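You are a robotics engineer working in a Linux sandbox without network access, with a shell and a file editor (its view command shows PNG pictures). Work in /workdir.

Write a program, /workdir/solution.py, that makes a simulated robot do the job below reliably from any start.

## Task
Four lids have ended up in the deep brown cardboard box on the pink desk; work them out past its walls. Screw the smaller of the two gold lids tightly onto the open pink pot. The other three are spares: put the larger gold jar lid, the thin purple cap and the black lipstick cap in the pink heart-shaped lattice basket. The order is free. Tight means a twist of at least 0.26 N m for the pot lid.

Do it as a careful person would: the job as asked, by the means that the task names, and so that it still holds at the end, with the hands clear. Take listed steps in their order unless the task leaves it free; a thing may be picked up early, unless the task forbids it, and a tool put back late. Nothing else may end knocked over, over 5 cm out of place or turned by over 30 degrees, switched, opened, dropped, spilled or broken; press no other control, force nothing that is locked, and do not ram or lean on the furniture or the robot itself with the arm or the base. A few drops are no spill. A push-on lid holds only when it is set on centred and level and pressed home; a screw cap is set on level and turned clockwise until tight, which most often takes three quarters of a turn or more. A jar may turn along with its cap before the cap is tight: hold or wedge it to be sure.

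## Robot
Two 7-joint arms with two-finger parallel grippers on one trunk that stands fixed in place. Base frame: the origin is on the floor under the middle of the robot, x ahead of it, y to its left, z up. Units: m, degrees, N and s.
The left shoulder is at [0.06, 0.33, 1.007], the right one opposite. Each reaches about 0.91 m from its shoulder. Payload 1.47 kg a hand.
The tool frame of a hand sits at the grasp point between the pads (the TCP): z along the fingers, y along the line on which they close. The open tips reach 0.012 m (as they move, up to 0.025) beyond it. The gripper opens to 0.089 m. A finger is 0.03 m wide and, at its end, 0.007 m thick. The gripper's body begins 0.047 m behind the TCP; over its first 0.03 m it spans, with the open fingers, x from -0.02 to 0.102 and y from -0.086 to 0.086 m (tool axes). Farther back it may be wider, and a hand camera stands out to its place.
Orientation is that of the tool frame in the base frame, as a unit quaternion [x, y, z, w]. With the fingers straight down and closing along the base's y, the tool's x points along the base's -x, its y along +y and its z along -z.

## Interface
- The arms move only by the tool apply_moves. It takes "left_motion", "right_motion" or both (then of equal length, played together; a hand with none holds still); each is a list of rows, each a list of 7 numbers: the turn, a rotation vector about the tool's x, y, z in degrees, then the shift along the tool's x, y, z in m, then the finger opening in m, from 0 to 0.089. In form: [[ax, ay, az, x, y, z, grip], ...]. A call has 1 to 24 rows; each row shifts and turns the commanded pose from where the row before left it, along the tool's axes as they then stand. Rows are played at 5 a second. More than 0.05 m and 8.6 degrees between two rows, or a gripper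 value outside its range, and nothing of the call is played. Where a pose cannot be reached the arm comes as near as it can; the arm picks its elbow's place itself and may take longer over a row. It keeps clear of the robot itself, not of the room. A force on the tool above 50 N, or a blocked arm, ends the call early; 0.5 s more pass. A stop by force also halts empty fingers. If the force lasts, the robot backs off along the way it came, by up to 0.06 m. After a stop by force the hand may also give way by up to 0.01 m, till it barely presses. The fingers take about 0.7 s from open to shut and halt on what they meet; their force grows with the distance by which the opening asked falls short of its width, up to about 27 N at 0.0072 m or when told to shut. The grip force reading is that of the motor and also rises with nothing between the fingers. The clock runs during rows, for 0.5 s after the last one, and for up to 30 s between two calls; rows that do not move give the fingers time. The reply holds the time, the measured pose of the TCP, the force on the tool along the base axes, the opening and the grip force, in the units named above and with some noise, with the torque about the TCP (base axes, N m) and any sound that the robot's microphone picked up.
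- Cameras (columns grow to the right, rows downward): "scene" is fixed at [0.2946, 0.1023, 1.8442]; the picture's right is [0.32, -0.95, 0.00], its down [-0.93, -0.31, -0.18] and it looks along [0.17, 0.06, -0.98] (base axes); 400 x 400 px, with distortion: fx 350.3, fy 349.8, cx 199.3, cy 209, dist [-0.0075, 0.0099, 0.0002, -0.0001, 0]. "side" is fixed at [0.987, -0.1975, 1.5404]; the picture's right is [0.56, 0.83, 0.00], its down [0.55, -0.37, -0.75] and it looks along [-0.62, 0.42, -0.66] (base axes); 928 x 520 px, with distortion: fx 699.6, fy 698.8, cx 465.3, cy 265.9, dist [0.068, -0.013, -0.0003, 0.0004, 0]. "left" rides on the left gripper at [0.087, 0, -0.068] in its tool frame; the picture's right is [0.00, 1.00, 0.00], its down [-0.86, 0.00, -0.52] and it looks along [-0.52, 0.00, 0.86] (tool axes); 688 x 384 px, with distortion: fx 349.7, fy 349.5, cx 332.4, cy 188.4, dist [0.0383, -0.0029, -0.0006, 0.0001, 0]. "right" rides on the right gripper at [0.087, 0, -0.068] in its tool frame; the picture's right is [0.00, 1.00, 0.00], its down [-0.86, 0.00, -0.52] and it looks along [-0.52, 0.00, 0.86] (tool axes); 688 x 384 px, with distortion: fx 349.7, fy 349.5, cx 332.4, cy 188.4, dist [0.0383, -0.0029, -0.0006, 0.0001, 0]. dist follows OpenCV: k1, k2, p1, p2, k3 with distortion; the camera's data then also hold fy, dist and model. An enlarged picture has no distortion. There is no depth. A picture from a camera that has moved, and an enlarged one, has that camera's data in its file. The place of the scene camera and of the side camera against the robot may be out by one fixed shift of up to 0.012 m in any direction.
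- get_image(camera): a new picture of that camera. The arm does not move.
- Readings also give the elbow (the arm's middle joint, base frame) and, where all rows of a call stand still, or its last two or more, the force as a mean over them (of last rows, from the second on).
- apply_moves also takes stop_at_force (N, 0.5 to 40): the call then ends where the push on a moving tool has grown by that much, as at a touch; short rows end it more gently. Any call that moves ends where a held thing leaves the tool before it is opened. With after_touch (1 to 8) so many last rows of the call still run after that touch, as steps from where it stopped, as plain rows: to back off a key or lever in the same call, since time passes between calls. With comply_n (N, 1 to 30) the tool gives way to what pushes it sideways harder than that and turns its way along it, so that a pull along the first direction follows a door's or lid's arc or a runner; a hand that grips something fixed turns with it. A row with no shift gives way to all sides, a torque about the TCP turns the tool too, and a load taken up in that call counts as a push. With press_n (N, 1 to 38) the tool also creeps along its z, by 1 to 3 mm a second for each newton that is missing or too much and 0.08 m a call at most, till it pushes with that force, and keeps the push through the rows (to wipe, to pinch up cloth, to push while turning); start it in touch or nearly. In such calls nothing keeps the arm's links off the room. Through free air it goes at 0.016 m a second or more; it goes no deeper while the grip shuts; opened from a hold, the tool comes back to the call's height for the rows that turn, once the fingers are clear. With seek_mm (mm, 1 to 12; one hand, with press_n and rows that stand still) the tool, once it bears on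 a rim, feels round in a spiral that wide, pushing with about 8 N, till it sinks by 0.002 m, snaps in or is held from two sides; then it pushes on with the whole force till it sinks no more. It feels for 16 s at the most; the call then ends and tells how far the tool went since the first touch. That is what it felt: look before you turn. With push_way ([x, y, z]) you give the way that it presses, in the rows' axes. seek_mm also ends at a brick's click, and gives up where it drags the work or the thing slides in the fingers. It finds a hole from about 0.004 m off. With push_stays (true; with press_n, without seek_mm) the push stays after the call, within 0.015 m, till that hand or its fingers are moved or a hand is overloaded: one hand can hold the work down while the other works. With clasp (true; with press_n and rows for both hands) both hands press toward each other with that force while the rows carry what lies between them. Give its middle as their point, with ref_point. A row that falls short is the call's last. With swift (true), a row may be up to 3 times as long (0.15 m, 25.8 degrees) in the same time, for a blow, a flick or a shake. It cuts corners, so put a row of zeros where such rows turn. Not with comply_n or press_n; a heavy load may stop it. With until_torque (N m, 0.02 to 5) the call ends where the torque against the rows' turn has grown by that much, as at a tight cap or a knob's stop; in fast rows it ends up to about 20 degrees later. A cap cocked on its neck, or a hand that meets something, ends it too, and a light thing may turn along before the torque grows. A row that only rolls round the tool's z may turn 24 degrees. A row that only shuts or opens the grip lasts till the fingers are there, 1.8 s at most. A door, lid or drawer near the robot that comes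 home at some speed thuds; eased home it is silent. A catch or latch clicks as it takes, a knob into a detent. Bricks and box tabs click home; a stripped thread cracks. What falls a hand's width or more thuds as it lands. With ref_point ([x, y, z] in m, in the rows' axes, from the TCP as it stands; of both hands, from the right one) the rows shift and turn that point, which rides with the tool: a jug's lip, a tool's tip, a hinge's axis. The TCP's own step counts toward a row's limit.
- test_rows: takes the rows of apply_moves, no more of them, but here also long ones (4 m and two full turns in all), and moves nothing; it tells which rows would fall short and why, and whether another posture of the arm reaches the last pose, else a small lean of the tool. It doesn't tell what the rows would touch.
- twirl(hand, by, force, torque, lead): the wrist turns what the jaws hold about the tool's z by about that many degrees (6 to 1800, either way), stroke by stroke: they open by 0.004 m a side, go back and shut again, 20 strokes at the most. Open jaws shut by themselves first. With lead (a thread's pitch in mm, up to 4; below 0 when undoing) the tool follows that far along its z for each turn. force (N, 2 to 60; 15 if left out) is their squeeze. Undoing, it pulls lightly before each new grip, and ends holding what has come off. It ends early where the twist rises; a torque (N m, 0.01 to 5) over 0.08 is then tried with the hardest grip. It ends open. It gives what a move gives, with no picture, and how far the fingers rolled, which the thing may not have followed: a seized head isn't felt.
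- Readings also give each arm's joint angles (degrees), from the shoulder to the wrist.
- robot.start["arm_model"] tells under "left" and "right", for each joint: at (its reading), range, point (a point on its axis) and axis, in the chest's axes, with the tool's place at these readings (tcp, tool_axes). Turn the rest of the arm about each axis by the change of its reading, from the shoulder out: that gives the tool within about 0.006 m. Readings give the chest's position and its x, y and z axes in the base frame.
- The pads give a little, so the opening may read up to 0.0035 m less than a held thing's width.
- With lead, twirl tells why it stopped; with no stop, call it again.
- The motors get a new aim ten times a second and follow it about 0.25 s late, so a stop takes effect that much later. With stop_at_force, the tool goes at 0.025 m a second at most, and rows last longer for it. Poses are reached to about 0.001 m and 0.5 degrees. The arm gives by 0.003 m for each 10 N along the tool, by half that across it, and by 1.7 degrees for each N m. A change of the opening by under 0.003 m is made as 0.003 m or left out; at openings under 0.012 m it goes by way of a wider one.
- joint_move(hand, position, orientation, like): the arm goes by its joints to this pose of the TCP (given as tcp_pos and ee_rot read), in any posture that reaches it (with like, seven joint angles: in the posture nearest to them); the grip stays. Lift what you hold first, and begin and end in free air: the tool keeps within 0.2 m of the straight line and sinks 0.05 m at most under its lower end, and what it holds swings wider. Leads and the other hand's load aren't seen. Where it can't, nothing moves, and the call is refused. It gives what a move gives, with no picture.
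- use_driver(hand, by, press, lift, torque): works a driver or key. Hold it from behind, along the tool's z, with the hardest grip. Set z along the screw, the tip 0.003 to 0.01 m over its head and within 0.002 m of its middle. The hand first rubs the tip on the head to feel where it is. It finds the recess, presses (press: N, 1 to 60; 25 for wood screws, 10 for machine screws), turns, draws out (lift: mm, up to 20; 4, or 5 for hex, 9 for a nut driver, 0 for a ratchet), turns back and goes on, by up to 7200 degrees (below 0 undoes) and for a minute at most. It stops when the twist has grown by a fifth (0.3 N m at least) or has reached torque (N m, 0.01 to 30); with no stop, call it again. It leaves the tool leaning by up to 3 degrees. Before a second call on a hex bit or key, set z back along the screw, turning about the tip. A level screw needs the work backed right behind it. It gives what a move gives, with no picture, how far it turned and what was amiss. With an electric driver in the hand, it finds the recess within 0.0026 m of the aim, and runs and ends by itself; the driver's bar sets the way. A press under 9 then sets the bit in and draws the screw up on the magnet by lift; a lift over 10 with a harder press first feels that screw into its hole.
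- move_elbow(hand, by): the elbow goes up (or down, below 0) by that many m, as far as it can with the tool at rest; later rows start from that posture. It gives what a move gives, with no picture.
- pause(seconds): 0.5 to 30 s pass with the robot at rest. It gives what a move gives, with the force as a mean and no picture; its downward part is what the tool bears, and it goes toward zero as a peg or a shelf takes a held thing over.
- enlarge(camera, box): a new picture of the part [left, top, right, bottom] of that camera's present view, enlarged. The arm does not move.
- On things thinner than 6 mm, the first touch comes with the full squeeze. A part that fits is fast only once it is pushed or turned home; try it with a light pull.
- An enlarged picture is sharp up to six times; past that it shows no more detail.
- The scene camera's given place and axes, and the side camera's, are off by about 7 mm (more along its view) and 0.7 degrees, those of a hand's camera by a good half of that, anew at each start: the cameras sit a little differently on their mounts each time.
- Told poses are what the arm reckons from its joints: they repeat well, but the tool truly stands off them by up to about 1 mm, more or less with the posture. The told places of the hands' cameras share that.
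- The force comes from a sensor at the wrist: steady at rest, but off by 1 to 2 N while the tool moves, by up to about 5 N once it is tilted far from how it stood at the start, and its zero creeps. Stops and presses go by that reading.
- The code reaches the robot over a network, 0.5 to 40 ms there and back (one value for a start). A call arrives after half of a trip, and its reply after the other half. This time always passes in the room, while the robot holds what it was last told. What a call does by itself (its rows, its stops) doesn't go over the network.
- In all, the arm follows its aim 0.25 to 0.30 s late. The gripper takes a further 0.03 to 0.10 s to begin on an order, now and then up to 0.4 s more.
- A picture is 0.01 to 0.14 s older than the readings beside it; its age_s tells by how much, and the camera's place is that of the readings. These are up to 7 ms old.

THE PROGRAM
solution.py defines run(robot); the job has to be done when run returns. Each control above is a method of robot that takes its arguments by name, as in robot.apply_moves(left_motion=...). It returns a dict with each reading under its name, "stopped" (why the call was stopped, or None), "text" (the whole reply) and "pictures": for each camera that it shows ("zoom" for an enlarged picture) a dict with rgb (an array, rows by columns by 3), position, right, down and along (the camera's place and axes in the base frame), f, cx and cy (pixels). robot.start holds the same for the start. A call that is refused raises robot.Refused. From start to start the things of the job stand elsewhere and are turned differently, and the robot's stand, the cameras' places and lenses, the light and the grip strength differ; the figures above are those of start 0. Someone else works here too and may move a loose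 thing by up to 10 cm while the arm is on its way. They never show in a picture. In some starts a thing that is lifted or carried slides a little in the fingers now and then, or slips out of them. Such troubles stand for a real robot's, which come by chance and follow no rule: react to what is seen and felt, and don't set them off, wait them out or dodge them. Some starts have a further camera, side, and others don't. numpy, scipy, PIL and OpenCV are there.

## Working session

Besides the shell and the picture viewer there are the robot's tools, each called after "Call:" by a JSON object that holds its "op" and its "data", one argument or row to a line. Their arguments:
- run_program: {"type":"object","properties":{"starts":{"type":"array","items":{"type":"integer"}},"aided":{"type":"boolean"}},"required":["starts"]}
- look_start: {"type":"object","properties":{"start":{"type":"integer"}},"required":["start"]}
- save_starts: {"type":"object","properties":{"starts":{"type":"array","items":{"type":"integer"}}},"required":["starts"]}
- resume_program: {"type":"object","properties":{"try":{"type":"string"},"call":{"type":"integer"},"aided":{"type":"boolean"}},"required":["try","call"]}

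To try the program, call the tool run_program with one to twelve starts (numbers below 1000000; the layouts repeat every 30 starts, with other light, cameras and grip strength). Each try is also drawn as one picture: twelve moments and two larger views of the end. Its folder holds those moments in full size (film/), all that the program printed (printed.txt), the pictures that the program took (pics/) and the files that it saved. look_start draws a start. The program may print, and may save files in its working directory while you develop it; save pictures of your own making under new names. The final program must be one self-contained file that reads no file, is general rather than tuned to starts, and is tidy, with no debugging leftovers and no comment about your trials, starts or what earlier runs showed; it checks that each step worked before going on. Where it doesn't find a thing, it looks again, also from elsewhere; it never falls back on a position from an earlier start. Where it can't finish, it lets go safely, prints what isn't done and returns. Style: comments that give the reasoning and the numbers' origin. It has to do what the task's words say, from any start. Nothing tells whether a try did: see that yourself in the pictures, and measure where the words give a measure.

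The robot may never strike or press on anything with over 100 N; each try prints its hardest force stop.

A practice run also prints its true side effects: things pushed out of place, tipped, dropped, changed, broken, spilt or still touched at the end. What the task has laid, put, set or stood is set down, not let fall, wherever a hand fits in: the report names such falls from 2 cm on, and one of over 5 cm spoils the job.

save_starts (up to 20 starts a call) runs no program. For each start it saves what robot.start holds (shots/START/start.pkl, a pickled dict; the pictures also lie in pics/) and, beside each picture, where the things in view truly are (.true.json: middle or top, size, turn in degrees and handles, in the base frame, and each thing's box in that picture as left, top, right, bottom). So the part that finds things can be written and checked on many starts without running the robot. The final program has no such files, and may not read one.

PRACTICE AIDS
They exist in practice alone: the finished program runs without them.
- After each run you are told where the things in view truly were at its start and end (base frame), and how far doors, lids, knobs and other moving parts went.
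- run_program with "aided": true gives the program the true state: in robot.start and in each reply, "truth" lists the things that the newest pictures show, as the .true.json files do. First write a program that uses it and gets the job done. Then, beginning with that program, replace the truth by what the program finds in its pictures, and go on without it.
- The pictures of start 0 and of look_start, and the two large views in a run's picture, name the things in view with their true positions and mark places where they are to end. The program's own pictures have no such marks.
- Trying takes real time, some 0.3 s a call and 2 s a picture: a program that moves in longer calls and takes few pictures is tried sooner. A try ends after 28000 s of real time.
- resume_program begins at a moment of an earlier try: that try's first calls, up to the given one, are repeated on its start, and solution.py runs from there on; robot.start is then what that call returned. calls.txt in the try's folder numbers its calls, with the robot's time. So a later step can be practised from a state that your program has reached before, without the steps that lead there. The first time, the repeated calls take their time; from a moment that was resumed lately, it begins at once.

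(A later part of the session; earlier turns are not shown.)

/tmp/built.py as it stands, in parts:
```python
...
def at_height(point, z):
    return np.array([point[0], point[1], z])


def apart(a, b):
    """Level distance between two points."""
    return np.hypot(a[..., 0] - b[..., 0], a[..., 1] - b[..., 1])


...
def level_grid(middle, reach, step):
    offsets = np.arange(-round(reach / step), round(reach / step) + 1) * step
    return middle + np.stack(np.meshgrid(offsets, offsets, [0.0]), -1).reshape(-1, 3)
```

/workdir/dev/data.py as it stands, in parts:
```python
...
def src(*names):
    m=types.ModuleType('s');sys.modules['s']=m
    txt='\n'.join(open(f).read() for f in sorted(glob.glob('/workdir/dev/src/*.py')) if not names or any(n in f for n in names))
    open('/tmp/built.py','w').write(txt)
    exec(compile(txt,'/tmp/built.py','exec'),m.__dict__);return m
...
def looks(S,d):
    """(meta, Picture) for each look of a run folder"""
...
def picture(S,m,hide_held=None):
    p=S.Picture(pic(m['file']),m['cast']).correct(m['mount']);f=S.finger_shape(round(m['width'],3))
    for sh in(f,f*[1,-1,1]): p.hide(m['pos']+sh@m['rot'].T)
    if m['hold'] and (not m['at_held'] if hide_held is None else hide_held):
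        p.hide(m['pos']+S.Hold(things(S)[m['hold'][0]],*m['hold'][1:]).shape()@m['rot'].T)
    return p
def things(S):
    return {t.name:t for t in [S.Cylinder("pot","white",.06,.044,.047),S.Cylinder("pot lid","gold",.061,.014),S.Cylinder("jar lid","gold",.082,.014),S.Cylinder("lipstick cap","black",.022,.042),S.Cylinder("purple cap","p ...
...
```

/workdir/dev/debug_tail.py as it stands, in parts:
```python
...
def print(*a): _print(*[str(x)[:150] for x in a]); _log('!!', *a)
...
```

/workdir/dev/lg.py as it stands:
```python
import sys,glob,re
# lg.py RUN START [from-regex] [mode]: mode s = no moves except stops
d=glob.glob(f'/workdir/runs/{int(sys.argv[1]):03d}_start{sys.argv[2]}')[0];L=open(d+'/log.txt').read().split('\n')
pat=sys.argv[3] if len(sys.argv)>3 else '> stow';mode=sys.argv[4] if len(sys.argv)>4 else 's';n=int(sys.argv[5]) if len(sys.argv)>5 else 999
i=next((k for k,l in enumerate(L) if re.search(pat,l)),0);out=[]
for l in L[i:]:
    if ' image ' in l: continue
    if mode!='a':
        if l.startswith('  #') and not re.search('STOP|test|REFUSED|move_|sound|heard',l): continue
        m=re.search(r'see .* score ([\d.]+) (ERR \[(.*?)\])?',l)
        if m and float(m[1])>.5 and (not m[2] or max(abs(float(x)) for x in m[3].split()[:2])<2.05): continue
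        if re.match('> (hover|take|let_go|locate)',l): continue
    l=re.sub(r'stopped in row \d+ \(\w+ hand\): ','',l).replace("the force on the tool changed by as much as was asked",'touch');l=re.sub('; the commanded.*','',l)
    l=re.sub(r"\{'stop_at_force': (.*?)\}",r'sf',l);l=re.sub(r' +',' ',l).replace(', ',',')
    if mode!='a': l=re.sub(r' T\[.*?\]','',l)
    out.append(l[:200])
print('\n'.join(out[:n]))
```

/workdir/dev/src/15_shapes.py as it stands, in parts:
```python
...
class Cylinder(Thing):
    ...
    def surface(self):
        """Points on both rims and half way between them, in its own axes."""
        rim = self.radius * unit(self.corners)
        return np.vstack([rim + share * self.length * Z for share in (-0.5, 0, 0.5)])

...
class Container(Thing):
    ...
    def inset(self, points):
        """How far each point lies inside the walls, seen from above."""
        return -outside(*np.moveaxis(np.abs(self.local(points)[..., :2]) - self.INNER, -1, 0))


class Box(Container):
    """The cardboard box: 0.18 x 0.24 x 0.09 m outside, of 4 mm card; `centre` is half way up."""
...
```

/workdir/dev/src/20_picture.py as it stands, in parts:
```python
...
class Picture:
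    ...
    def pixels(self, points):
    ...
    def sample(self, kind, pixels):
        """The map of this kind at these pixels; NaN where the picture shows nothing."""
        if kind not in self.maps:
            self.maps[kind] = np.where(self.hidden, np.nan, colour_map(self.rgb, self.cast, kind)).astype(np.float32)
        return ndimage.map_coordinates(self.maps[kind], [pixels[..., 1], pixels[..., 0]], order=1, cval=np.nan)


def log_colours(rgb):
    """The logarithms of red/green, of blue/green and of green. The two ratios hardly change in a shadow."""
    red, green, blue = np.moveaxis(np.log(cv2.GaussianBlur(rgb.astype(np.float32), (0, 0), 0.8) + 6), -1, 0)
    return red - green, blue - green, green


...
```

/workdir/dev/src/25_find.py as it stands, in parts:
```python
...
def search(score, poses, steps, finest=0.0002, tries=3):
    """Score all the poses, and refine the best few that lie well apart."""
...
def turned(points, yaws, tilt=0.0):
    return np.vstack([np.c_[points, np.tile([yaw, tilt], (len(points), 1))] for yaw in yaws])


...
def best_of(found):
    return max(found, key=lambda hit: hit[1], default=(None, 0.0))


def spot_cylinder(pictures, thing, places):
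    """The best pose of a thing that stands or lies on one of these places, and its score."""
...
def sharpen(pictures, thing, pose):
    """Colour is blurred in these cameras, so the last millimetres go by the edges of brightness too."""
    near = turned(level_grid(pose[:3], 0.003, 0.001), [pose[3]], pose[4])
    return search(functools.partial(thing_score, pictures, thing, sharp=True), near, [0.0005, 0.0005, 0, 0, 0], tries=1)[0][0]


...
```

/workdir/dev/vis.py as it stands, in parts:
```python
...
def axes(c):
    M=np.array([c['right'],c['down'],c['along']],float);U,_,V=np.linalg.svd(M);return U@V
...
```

View /workdir/dev/m.png

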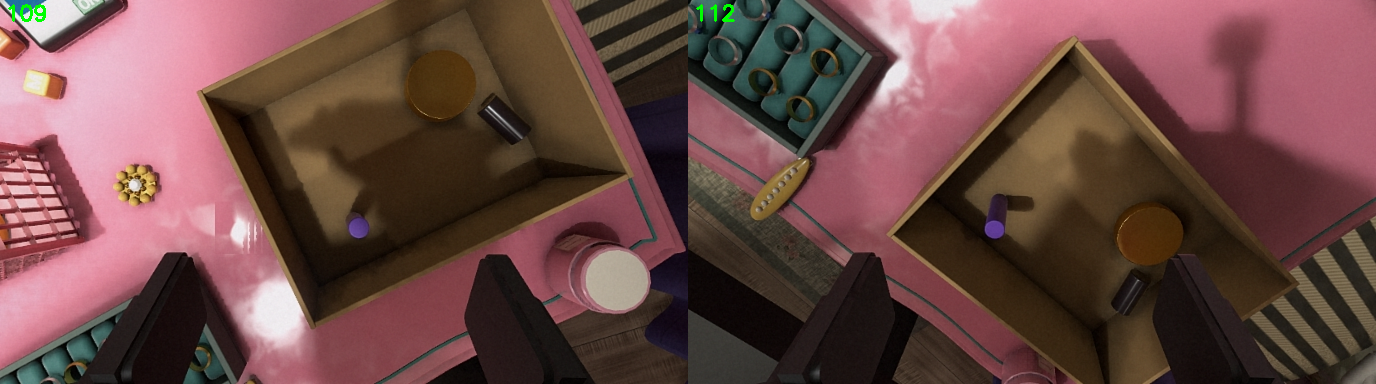

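```bash
cd /workdir; cat > /tmp/t4.py <<'E'
import sys;sys.path.insert(0,'/workdir/dev')
from data import *
import functools
S=src();np.set_printoptions(precision=3,suppress=True,linewidth=200)
cap=things(S)['lipstick cap'];ims=[]
for m in looks(S,'/workdir/runs/021_start0'):
    t=m['truth'].get('lipstick cap')
    if m['n']>105 and t and t['tilt']==90 and m['file']:
        p=picture(S,m);c=np.array(t['centre'])
        sc=functools.partial(S.thing_score,[p],cap)
        pose,s=S.best_of(S.search(sc,S.turned(c[None],range(0,180,15),90),[.003,.003,0,6,0]))
        print(m['n'],pose,(pose[:3]-c)*1000,round(s,2),p.sample('black',p.pixels(c[None])))
        uv=p.pixels(c).astype(int)
        if len(ims)<6 and 50<uv[0]<638 and 50<uv[1]<334:
            sl=np.s_[uv[1]-50:uv[1]+50,uv[0]-50:uv[0]+50];k=np.clip(np.nan_to_num(p.maps['black'][sl])*255,0,255).astype(np.uint8)
            ims.append(cv2.resize(np.vstack([np.clip(p.rgb[sl][...,::-1]*1.5,0,255).astype(np.uint8),np.dstack([k]*3)]),None,fx=2,fy=2))
cv2.imwrite('dev/m.png',np.hstack(ims))
E
python3 /tmp/t4.py
```

```text
109 [ 0.549 -0.079  0.79   7.875 90.   ] [ 0.375 -0.375  0.   ] 0.44 [0.164]
112 [  0.551  -0.085   0.79  -18.375  90.   ] [ 2.437 -5.625  0.   ] 0.52 [0.019]
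115 [ 0.548 -0.082  0.79  21.375 90.   ] [-0.937 -2.812  0.   ] 0.42 [nan]
118 [ 0.549 -0.079  0.79   0.    90.   ] [0. 0. 0.] 0.0 [nan]
121 [ 0.549 -0.079  0.79   0.    90.   ] [0. 0. 0.] 0.0 [nan]
124 [ 0.549 -0.079  0.79   0.    90.   ] [0. 0. 0.] 0.0 [nan]
127 [ 0.549 -0.079  0.79   0.    90.   ] [0. 0. 0.] 0.0 [nan]
130 [ 0.549 -0.079  0.79   0.    90.   ] [0. 0. 0.] 0.0 [nan]
135 [ 0.549 -0.079  0.79   0.    90.   ] [0. 0. 0.] 0.0 [nan]
138 [ 0.549 -0.079  0.79   0.    90.   ] [0. 0. 0.] 0.0 [nan]
141 [ 0.549 -0.079  0.79   0.    90.   ] [0. 0. 0.] 0.0 [nan]
148 [ 0.547 -0.074  0.79  22.125 90.   ] [-2.062  4.688  0.   ] 0.44 [0.259]
151 [ 0.551 -0.079  0.79  -3.375 90.   ] [1.875 0.    0.   ] 0.58 [0.167]
160 [ 0.549 -0.079  0.79   0.    90.   ] [0. 0. 0.] 0.0 [nan]
170 [ 0.549 -0.079  0.79   0.    90.   ] [0. 0. 0.] 0.0 [nan]
175 [ 0.545 -0.077  0.79  13.125 90.   ] [-3.75  2.25  0.  ] 0.48 [0.066]
178 [ 0.544 -0.077  0.79  19.125 90.   ] [-5.062  2.063  0.   ] 0.47 [0.256]
188 [ 0.546 -0.076  0.79  17.25  90.   ] [-3.375  2.062  0.   ] 0.49 [0.087]
191 [  0.55   -0.078   0.79  102.375  90.   ] [1.313 0.188 0.   ] 0.37 [0.128]
201 [ 0.549 -0.078  0.79   0.    90.   ] [0. 0. 0.] 0.0 [nan]
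218 [ 0.548 -0.075  0.79  20.625 90.   ] [-1.312  3.     0.   ] 0.56 [0.045]
```

View /workdir/dev/m.png

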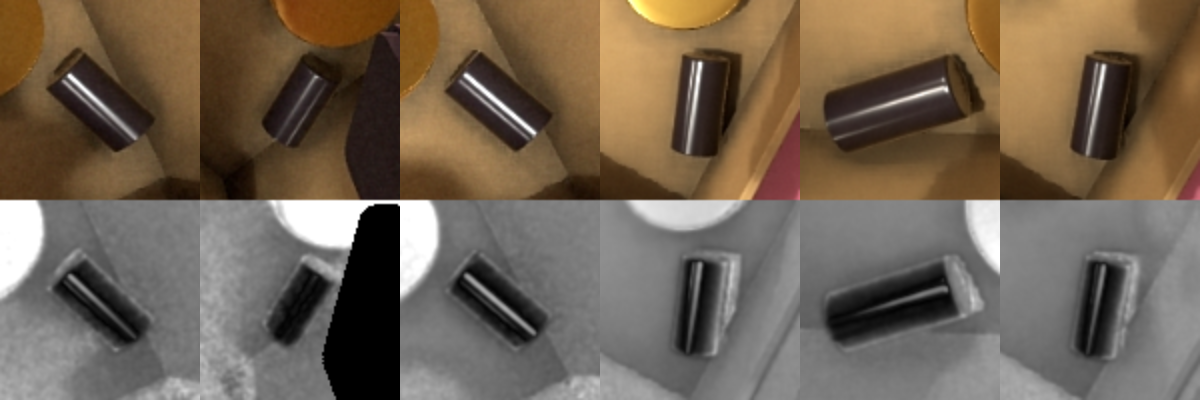

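```bash
cd /workdir; cat > dev/t_black.py <<'E'
import sys;sys.path.insert(0,'/workdir/dev')
from data import *
import functools
from multiprocessing import Pool
S=src();np.set_printoptions(precision=3,suppress=True,linewidth=200)
cap=things(S)['lipstick cap'];old=S.colour_map
def variant(k,base,opn,cw):
    def cm(rgb,cast,kind):
        if kind!='black': return old(rgb,cast,kind)
        if opn: rgb=cv2.morphologyEx(rgb,cv2.MORPH_OPEN,cv2.getStructuringElement(cv2.MORPH_ELLIPSE,(opn,opn)))
        r,b,g=S.log_colours(rgb);r=r-cast[0];b=b-cast[1]
        return cw*np.hypot(r-.13,b)+k*np.maximum(g-np.log(base),0)
    return cm
V={'old':old,'a':variant(.4,35,0,.8),'b':variant(.4,35,7,.8),'c':variant(.6,30,7,.6),'d':variant(.4,25,9,.8),'e':variant(.25,25,7,1)}
cases=[]
for d in sorted(glob.glob('/workdir/runs/02[01]_start*')):
    for m in looks(S,d):
        t=m['truth'].get('lipstick cap')
        if t and m['file'] and m['cast'] is not None and not(m['hold'] and m['hold'][0]=='lipstick cap'):
            c=np.array(t['centre']);box=m['things']['box']
            if np.linalg.norm(c-m['pos'])<.3 and np.abs(c-box[0])[:2].max()<.12: cases.append(m)
def one(m):
    t=m['truth']['lipstick cap'];c=np.array(t['centre']);out={}
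    box=S.Box();box.centre,box.axes=m['things']['box'];ly=t['tilt']>45
    for name,cm in V.items():
        S.colour_map=cm;p=picture(S,m)
        mask=np.ones_like(p.hidden);cv2.fillConvexPoly(mask,p.pixels(box.centre+(box.corners*.97+.045*S.Z)@box.axes.T).round().astype(np.int32),0);p.hidden|=mask
        if not np.isfinite(p.sample('black',p.pixels(c+cap.surface()*[1,1,.5]))).all(): return None
        sc=functools.partial(S.thing_score,[p],cap)
        pose,s=S.best_of(S.search(sc,S.turned(c[None],range(0,180,15) if ly else [0],90*ly),[.003,.003,0,6*ly,0]))
        pose=S.sharpen([p],cap,pose)
        pl=S.level_grid(S.at_height(box.centre,.779),.12,.004);pl=pl[(box.inset(pl)>.006)&(S.apart(pl,c)>.06)]
        f=S.spot_cylinder([p],cap,pl)[1]
        ins=np.nanmin(p.sample('black',p.pixels(c+np.array([[0,0,0],[0,0,.02*(not ly)]]))))
        out[name]=(ly,s,S.apart(pose,c)*1000,f,ins)
    return out
if __name__=='__main__':
    with Pool(4) as P: R=[r for r in P.map(one,cases) if r]
    for name in V:
        A=np.array([r[name] for r in R],float)
        for ly in(0,1):
            B=A[A[:,0]==ly];print(name,'lying' if ly else 'stand',len(B),'score',np.percentile(B[:,1],[0,10,50]),'err',np.percentile(B[:,2],[50,90,100]),'false',np.percentile(B[:,3],[90,100]),'inside',np.percentile(B[:,4],[50,100]))
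E
time python3 dev/t_black.py
```

```text
old stand 54 score [0.128 0.337 0.694] err [ 0.979  2.566 16.763] false [0.383 0.436] inside [0.057 0.537]
old lying 7 score [0.37  0.411 0.471] err [2.198 3.554 4.081] false [0.347 0.366] inside [0.164 0.259]
a stand 54 score [0.201 0.375 0.682] err [ 0.978  2.106 18.78 ] false [0.406 0.52 ] inside [0.114 0.665]
a lying 7 score [0.5   0.511 0.611] err [1.486 3.144 3.438] false [0.286 0.38 ] inside [0.261 0.479]
b stand 54 score [0.214 0.396 0.685] err [ 0.994  2.131 18.78 ] false [0.382 0.51 ] inside [0.108 0.663]
b lying 7 score [0.506 0.528 0.65 ] err [1.716 2.509 2.969] false [0.276 0.361] inside [0.087 0.175]
c stand 54 score [0.261 0.544 0.676] err [ 1.085 15.895 19.2  ] false [0.538 0.612] inside [0.241 1.002]
c lying 7 score [0.408 0.583 0.735] err [1.405 2.921 2.982] false [0.384 0.404] inside [0.182 0.247]
d stand 54 score [0.219 0.396 0.721] err [ 1.009  2.187 18.78 ] false [0.315 0.446] inside [0.241 0.798]
d lying 7 score [0.518 0.574 0.714] err [1.017 2.597 2.714] false [0.114 0.284] inside [0.175 0.219]
e stand 54 score [0.346 0.504 0.736] err [0.953 2.045 4.055] false [0.   0.29] inside [0.163 0.639]
e lying 7 score [0.522 0.563 0.638] err [1.817 2.578 2.684] false [0.11  0.274] inside [0.153 0.219]
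real	0m12.381s
user	0m20.662s
sys	0m2.355s
```

```bash
cd /workdir; cat > /tmp/t5.py <<'E'
import sys;sys.path.insert(0,'/workdir/dev')
import t_black
from t_black import *
V.clear();V.update({'e':variant(.25,25,7,1),'f':variant(.33,25,9,1),'g':variant(.3,20,9,.9)})
with Pool(4) as P: R=P.map(one,cases)
RR=[(r,m) for r,m in zip(R,cases) if r]
for name in V:
    A=np.array([r[name] for r,m in RR],float)
    for ly in(0,1):
        B=A[A[:,0]==ly];print(name,ly,len(B),'score',np.percentile(B[:,1],[0,10,50]),'err',np.percentile(B[:,2],[50,90,100]),'false',np.percentile(B[:,3],[90,100]),'inside',np.percentile(B[:,4],[50,100]))
ims=[]
for r,m in sorted(RR,key=lambda x:x[0]['f'][1])[:7]:
    p=picture(S,m);uv=p.pixels(np.array(m['truth']['lipstick cap']['centre'])).astype(int)+60
    print(m['dir'][-11:],m['n'],np.round(r['f'],2))
    pad=lambda a:np.pad(a,[(60,60),(60,60)]+[(0,0)]*(a.ndim-2))[uv[1]-50:uv[1]+50,uv[0]-50:uv[0]+50]
    k=np.clip(V['f'](p.rgb,p.cast,'black')*200,0,255).astype(np.uint8)
    ims.append(cv2.resize(np.vstack([pad(p.rgb[...,::-1]),np.dstack([pad(k)]*3)]),None,fx=1.7,fy=1.7))
cv2.imwrite('dev/m.png',np.hstack(ims))
E
python3 /tmp/t5.py
```

```text
e 0 54 score [0.346 0.504 0.736] err [0.953 2.045 4.055] false [0.   0.29] inside [0.163 0.639]
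e 1 7 score [0.522 0.563 0.638] err [1.817 2.578 2.684] false [0.11  0.274] inside [0.153 0.219]
f 0 54 score [0.313 0.475 0.75 ] err [0.979 1.953 4.25 ] false [0.    0.328] inside [0.209 0.711]
f 1 7 score [0.584 0.602 0.708] err [1.839 2.448 2.744] false [0. 0.] inside [0.19  0.219]
g 0 54 score [0.299 0.454 0.739] err [1.008 2.045 4.25 ] false [0.    0.401] inside [0.257 0.709]
g 1 7 score [0.537 0.569 0.697] err [1.876 2.349 2.684] false [0.105 0.264] inside [0.207 0.253]
021_start20 53 [0.   0.31 4.25 0.   0.71]
/021_start9 50 [0.   0.33 1.49 0.   0.68]
/021_start1 53 [0.   0.34 1.32 0.   0.64]
/021_start1 50 [0.   0.36 1.13 0.   0.71]
021_start20 50 [0.   0.38 1.32 0.   0.62]
021_start25 53 [0.   0.47 2.81 0.   0.68]
021_start25 50 [0.   0.49 0.97 0.   0.63]
```

View /workdir/dev/m.png

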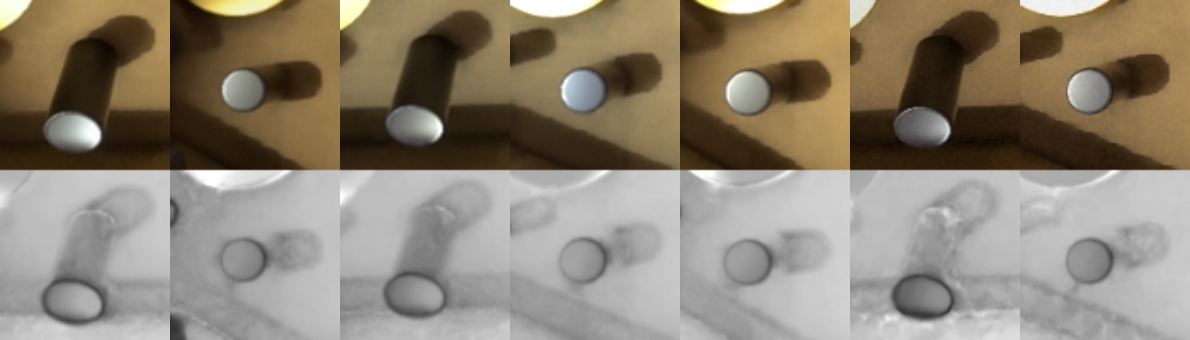

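```bash
cd /workdir; python3 dev/lg.py 21 10 '> stow purple' s 42 | grep -v -E "level|see basket|make_safe" | cut -c1-190
```

```text
mode full
 #1 t2.4 move_ r n0 {'by': 0.15} p[0.3308,-0.2094,1.2031] a[0. 0. 0.] F[-0.2,0.1,-0.1] w0.0888 g0.1 J7 -142.4 e[ 0.02 -0.43 1.28] 
 mount [ 0.0012 0.0014 -0.0071 -0.0078 0.004 0. ]
 mount [ 0.0054 0.0017 -0.0008 -0.0001 0.0016 0.0097]
> stow jar lid
> bring_closer right jar lid
> pick right jar lid 
 plan_grasp [ 0.7503 -0.1252 0.8009] [221. 21. 0.] room 0.0056 None
> slide right jar lid 
 plan_shift [-0.0078 -0.0139 0. ]
 plan_slide [ 0.7326 -0.1277 0.8166] [117. 0. 0.] room 0.0120 [-0.0109 -0.0192 0. ]
 see jar lid [ 0.7457 -0.1286 0.7854 0. 0. ] score 0.50 ERR [ 0.7 1.4 -0.6] tilt 0 yaw -90.0
 #66 t93.3 apply r n12 sf p[0.733,-0.1267,0.8169] a[117. -0. 0.] F[0.0,-0.2,0.2] w0.0 g22.6 J7 82.3 e[ 0.33 -0.26 1.11] STOP touch
 plan_grasp [ 0.7371 -0.1449 0.7964] [37. 0. 0.] room 0.0077 None
 plan_grasp [ 0.7371 -0.1449 0.7964] [37. 0. 0.] room 0.0077 None
 #80 t123.1 apply r n12 sf p[0.7391,-0.1435,0.7907] a[36. 0. -0.] F[0.1,-0.5,0.5] w0.0888 g0.3 J7 157.5 e[ 0.33 -0.25 1.1 ] STOP touch
 plan_setting_down [ 0.5605 -0.0354 0.7922] [100. -0. 0.] room 0.0120 None
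> put_back right
 #87 t140.9 apply r n14 sf p[0.5607,-0.0343,0.7922] a[101. -0. 0.] F[0.2,0.0,0.4] w0.0815 g27.6 J7 112.5 e[ 0.24 -0.24 1.22] H[ 2.2 -0. -0.3]/0/0 STOP touch
 see purple cap [ 0.666 -0.1146 0.8082 0. 0. ] score 0.00 ERR [-9. 5.4 0.2] tilt 0 yaw -90.0
 see purple cap [ 0.6789 -0.1241 0.7867 144.375 90. ] score 0.72 ERR [ 3.9 -4.1 -21.3] tilt 0 yaw -90.0
> pick left jar lid 
 plan_grasp [ 0.5684 -0.0375 0.7963] [174. 16. 0.] room 0.0120 None
 plan_grasp [ 0.5684 -0.0375 0.7963] [174. 16. 0.] room 0.0120 None
 #100 t164.3 apply l n11 sf p[0.5691,-0.0373,0.7914] a[174. 16. 0.] F[-0.2,0.0,0.3] w0.0888 g0.0 J7 34.1 e[0.2 0.17 1.21] STOP touch
 plan_stowing [0.8269 0.2039 0.817 ] [357. -18. -11.] room -0.0022 None
!! put the jar lid in the basket: the hand has no room at the basket
> put_back left
 #106 t178.3 apply l n14 sf p[0.5673,-0.0375,0.7967] a[173. 16. -0.] F[-0.1,0.2,0.2] w0.0815 g27.8 J7 34.6 e[0.2 0.18 1.22] H[-0.1 0.4 -0. ]/0/0 STOP touch
> stow jar lid
 see purple cap [ 0.6815 -0.1256 0.7874 142.875 90. ] score 0.85 ERR [ 6.5 -5.6 -20.6] tilt 0 yaw -90.0
> pick left jar lid 
 plan_grasp [ 0.5679 -0.0386 0.797 ] [174. 16. 0.] room 0.0120 None
 plan_grasp [ 0.5679 -0.0386 0.797 ] [174. 16. 0.] room 0.0120 None
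 #117 t197.2 apply l n11 sf p[0.569,-0.0389,0.7913] a[174. 16. -0.] F[0.0,0.5,0.5] w0.0888 g0.1 J7 35.5 e[0.21 0.17 1.21] STOP touch
```

```bash
cd /workdir; python3 dev/lg.py 21 10 'bring_closer right purple' s 36 | grep -v -E "level|see basket|make_safe|plan_grasp" | cut -c1-180
```

```text
mode full
 #1 t2.4 move_ r n0 {'by': 0.15} p[0.3308,-0.2094,1.2031] a[0. 0. 0.] F[-0.2,0.1,-0.1] w0.0888 g0.1 J7 -142.4 e[ 0.02 -0.43 1.28] 
 mount [ 0.0012 0.0014 -0.0071 -0.0078 0.004 0. ]
 mount [ 0.0054 0.0017 -0.0008 -0.0001 0.0016 0.0097]
> stow jar lid
> bring_closer right jar lid
> pick right jar lid 
> slide right jar lid 
 plan_shift [-0.0078 -0.0139 0. ]
 plan_slide [ 0.7326 -0.1277 0.8166] [117. 0. 0.] room 0.0120 [-0.0109 -0.0192 0. ]
 see jar lid [ 0.7457 -0.1286 0.7854 0. 0. ] score 0.50 ERR [ 0.7 1.4 -0.6] tilt 0 yaw -90.0
 #66 t93.3 apply r n12 sf p[0.733,-0.1267,0.8169] a[117. -0. 0.] F[0.0,-0.2,0.2] w0.0 g22.6 J7 82.3 e[ 0.33 -0.26 1.11] STOP touch
 #80 t123.1 apply r n12 sf p[0.7391,-0.1435,0.7907] a[36. 0. -0.] F[0.1,-0.5,0.5] w0.0888 g0.3 J7 157.5 e[ 0.33 -0.25 1.1 ] STOP touch
 plan_setting_down [ 0.5605 -0.0354 0.7922] [100. -0. 0.] room 0.0120 None
> put_back right
 #87 t140.9 apply r n14 sf p[0.5607,-0.0343,0.7922] a[101. -0. 0.] F[0.2,0.0,0.4] w0.0815 g27.6 J7 112.5 e[ 0.24 -0.24 1.22] H[ 2.2 -0. -0.3]/0/0 STOP touch
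 see purple cap [ 0.666 -0.1146 0.8082 0. 0. ] score 0.00 ERR [-9. 5.4 0.2] tilt 0 yaw -90.0
 see purple cap [ 0.6789 -0.1241 0.7867 144.375 90. ] score 0.72 ERR [ 3.9 -4.1 -21.3] tilt 0 yaw -90.0
> pick left jar lid 
 #100 t164.3 apply l n11 sf p[0.5691,-0.0373,0.7914] a[174. 16. 0.] F[-0.2,0.0,0.3] w0.0888 g0.0 J7 34.1 e[0.2 0.17 1.21] STOP touch
 plan_stowing [0.8269 0.2039 0.817 ] [357. -18. -11.] room -0.0022 None
!! put the jar lid in the basket: the hand has no room at the basket
> put_back left
 #106 t178.3 apply l n14 sf p[0.5673,-0.0375,0.7967] a[173. 16. -0.] F[-0.1,0.2,0.2] w0.0815 g27.8 J7 34.6 e[0.2 0.18 1.22] H[-0.1 0.4 -0. ]/0/0 STOP touch
```

```bash
cd /workdir; wc -l dev/src/*.py; cat dev/src/00_head.py dev/src/10_geometry.py dev/src/15_shapes.py
```

```text
   13 dev/src/00_head.py
   68 dev/src/10_geometry.py
  146 dev/src/15_shapes.py
  143 dev/src/20_picture.py
  169 dev/src/25_find.py
  214 dev/src/30_plan.py
  198 dev/src/40_arm.py
  189 dev/src/50_desk.py
  326 dev/src/60_job.py
 1466 total
"""Take four lids out of a cardboard box: one is screwed onto its pot, three go into a basket."""

import contextlib
import functools
import itertools
from dataclasses import dataclass

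import cv2
import numpy as np
from scipy import ndimage
from scipy.optimize import least_squares
from scipy.spatial.distance import cdist
from scipy.spatial.transform import Rotation
# ---------------------------------------------------------------------------- geometry

X, Y, Z = np.eye(3)
FINGERS_DOWN = np.diag([-1.0, 1.0, -1.0])


def turn(axis, degrees):
    """The rotation about an axis; like most functions here it also works on whole arrays of values."""
    return Rotation.from_rotvec(np.asarray(degrees, float)[..., None] * axis, degrees=True).as_matrix()


def rotate(rot, v):
    return (rot @ v[..., None])[..., 0]


def unit(v):
    return v / np.linalg.norm(v, axis=-1, keepdims=True)


def bearing(v):
    return np.degrees(np.arctan2(v[..., 1], v[..., 0]))


def heading(degrees):
    return turn(Z, degrees)[..., 0]


def wrap(degrees):
    return (degrees + 180.0) % 360.0 - 180.0


def at_height(point, z):
    return np.array([point[0], point[1], z])


def apart(a, b):
    """Level distance between two points."""
    return np.hypot(a[..., 0] - b[..., 0], a[..., 1] - b[..., 1])


def hand_rotation(yaw, lean=0.0, roll=0.0):
    """At yaw 0 the hand's camera is on the robot's side; a lean above 0 raises the camera's side."""
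    return turn(Z, yaw) @ FINGERS_DOWN @ turn(Y, lean) @ turn(X, roll)


def angle_between(rot_a, rot_b):
    return np.degrees(np.arccos(np.clip(((rot_a * rot_b).sum((-2, -1)) - 1) / 2, -1, 1)))


def swing_between(rot_a, rot_b):
    """The shortest turn that brings one tool z onto the other, as a rotation vector."""
    axis = np.cross(rot_a[:, 2], rot_b[:, 2])
    return unit(axis + 1e-12) * np.arctan2(np.linalg.norm(axis), rot_a[:, 2] @ rot_b[:, 2])


def spin_between(rot_a, rot_b):
    """The turn round the tool's z that is left over after that swing, in degrees."""
    return bearing(rot_a.T @ Rotation.from_rotvec(-swing_between(rot_a, rot_b)).apply(rot_b[:, 0]))


def line(a, b, step):
    a, b = np.asarray(a, float), np.asarray(b, float)
    return np.linspace(a, b, int(np.linalg.norm(b - a) / step) + 2)


def level_grid(middle, reach, step):
    offsets = np.arange(-round(reach / step), round(reach / step) + 1) * step
    return middle + np.stack(np.meshgrid(offsets, offsets, [0.0]), -1).reshape(-1, 3)
# ---------------------------------------------------------------------------- the things and the hand


def outside(a, b):
    """Signed distance from a corner, given the signed distances from its two faces."""
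    return np.hypot(np.maximum(a, 0), np.maximum(b, 0)) + np.minimum(np.maximum(a, b), 0)


class Thing:
    """Something of known shape. `centre` and `axes` (z along it) say where it was last seen, if at all.
    Each kind has gap(points): the distance of each point from it, below zero inside it."""

    centre = axes = None

    def local(self, points):
        return (points - self.centre) @ self.axes


class Cylinder(Thing):
    """A lid, a cap or the pot. `corners` trace the outline by which it is found in a picture."""

    def __init__(self, name, colour, width, length, coloured_width=None):
        self.name, self.colour, self.radius, self.length = name, colour, width / 2, length
        self.corners = (coloured_width or width) / 2 * heading(np.arange(0, 360, 15))
        self.flat = length < self.radius

    @property
    def lying(self):
        return abs(self.axes[2, 2]) < 0.5

    @property
    def top(self):
        return self.centre[2] + (self.surface() @ self.axes[2]).max()

    def surface(self):
        """Points on both rims and half way between them, in its own axes."""
        rim = self.radius * unit(self.corners)
        return np.vstack([rim + share * self.length * Z for share in (-0.5, 0, 0.5)])

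    def gap(self, points):
        local = self.local(points)
        return outside(np.hypot(local[..., 0], local[..., 1]) - self.radius, np.abs(local[..., 2]) - self.length / 2)


class Container(Thing):
    FLOOR = 0.004

    def inset(self, points):
        """How far each point lies inside the walls, seen from above."""
        return -outside(*np.moveaxis(np.abs(self.local(points)[..., :2]) - self.INNER, -1, 0))


class Box(Container):
    """The cardboard box: 0.18 x 0.24 x 0.09 m outside, of 4 mm card; `centre` is half way up."""

    name, colour, length = "box", "brown", 0.09
    INNER = np.array([0.086, 0.116])
    corners = np.array([[1, 1, 0], [-1, 1, 0], [-1, -1, 0], [1, -1, 0]]) * [0.09, 0.12, 0]

    @property
    def top(self):
        return self.centre[2] + self.length / 2

    def gap(self, points):
        return outside(np.abs(self.inset(points) + self.FLOOR / 2) - self.FLOOR / 2, points[..., 2] - self.top)


class Basket(Container):
    """The lattice basket, long along its own y; `centre` is the middle of its foot. Its end walls are
    low, and its long walls rise from their height in half an ellipse with a solid rim."""

    name = "basket"
    INNER = np.array([0.042, 0.0725])
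    OUTER = np.array([0.049, 0.077])
    END_HEIGHT = 0.075
    ARCH_RISE = 0.056

    @property
    def top(self):
        return self.centre[2] + self.END_HEIGHT + self.ARCH_RISE

    def gap(self, points):
        x, y, z = np.moveaxis(self.local(points), -1, 0)
        x, y, rise = np.abs(x), np.abs(y), np.maximum(z - self.END_HEIGHT, 0)
        past_arch = (np.hypot(y / self.OUTER[1], rise / self.ARCH_RISE) - 1) * self.ARCH_RISE
        long_walls = outside(np.maximum(self.INNER[0] - x, x - self.OUTER[0]), past_arch)
        end_walls = outside(np.maximum(self.INNER[1] - y, y - self.OUTER[1]),
                            np.maximum(x - self.OUTER[0], z - self.END_HEIGHT))
        return np.minimum(long_walls, end_walls)

    def edges(self):
        """Points on the edges of its rims and of its floor, and the way each edge runs there."""
        angle = np.radians(np.linspace(15, 165, 21))
        arch = np.c_[0 * angle, self.OUTER[1] * np.cos(angle), self.END_HEIGHT + self.ARCH_RISE * np.sin(angle)]
        curves = []
        for x, y in (self.INNER, self.OUTER, -self.INNER, -self.OUTER):
            curves += [arch + [x, 0, 0], line([-0.036, y, self.END_HEIGHT], [0.036, y, self.END_HEIGHT], 0.008)]
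        for x, y in (self.INNER + 0.001, -self.INNER - 0.001):
            curves += [line([x, -0.06, self.FLOOR], [x, 0.06, self.FLOOR], 0.008),
                       line([-0.036, y, self.FLOOR], [0.036, y, self.FLOOR], 0.008)]
        return np.vstack(curves), unit(np.vstack([np.gradient(curve, axis=0) for curve in curves]))

    def lattice(self):
        """Points spread over its four walls."""
        return np.array([[x, y, z] for x in (-0.045, 0.045) for y in (-0.05, -0.017, 0.017, 0.05) for z in (0.02, 0.06, 0.1)]
                        + [[x, y, z] for x in (-0.02, 0.02) for y in (-0.075, 0.075) for z in (0.02, 0.055)])


FULL_OPENING = 0.089


def linkage(opening):
    """The fingers ride on 55 mm links hinged 35 mm beside the tool's axis, 91 mm behind the TCP.
    Gives the links' angle and the tool z of the fingertips, which reach further as they shut."""
    angle = np.arccos((opening / 2 - 0.009) / 0.055)
    return angle, 0.055 * np.sin(angle) - 0.030


def slab(outline, half, across):
    """Points on an outline of (sideways, z) corners, drawn out by +-half along tool axis `across`."""
    edge = np.vstack([line(a, b, 0.006)[:-1] for a, b in zip(outline, outline[1:] + outline[:1])])
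    return np.vstack([np.insert(edge, across, offset, axis=1) for offset in line(-half, half, 0.009)])


@functools.cache
def finger_shape(opening):
    """The finger on the tool's +y side with its link, as measured in the hand's own pictures."""
    angle, tip = linkage(opening)
    pad = opening / 2
    joint = (0.041 + 0.055 * np.cos(angle), tip - 0.058)
    knuckle = (0.035 + 0.056 * np.cos(angle - 0.445), 0.056 * np.sin(angle - 0.445) - 0.091)
    finger = [(pad, tip), (pad + 0.007, tip), (pad + 0.007, tip - 0.009), (pad + 0.0135, tip - 0.009),
              (pad + 0.016, tip - 0.045), joint, (pad, tip - 0.045)]
    return np.vstack([slab(finger, 0.016, 0), slab([joint, knuckle, (0.04, -0.094)], 0.007, 0)])


@functools.cache
def hand_shape(opening):
    """Points on the whole hand in tool axes: fingers, body, camera, its stalk and the plug opposite."""
    finger = finger_shape(opening)
    body = [(-0.023, -0.047), (0.023, -0.047), (0.0375, -0.15), (-0.0375, -0.15)]
    camera = [(0.080, -0.078), (0.104, -0.064), (0.115, -0.085), (0.092, -0.098)]
    stalk = [(0.035, -0.115), (0.085, -0.086)]
    plug = [(-0.03, -0.081), (-0.059, -0.081), (-0.059, -0.118)]
    return np.vstack([finger, finger * [1, -1, 1], slab(body, 0.052, 1), slab(camera, 0.013, 1),
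                      slab(stalk, 0.005, 1), slab(plug, 0.02, 1)])
```

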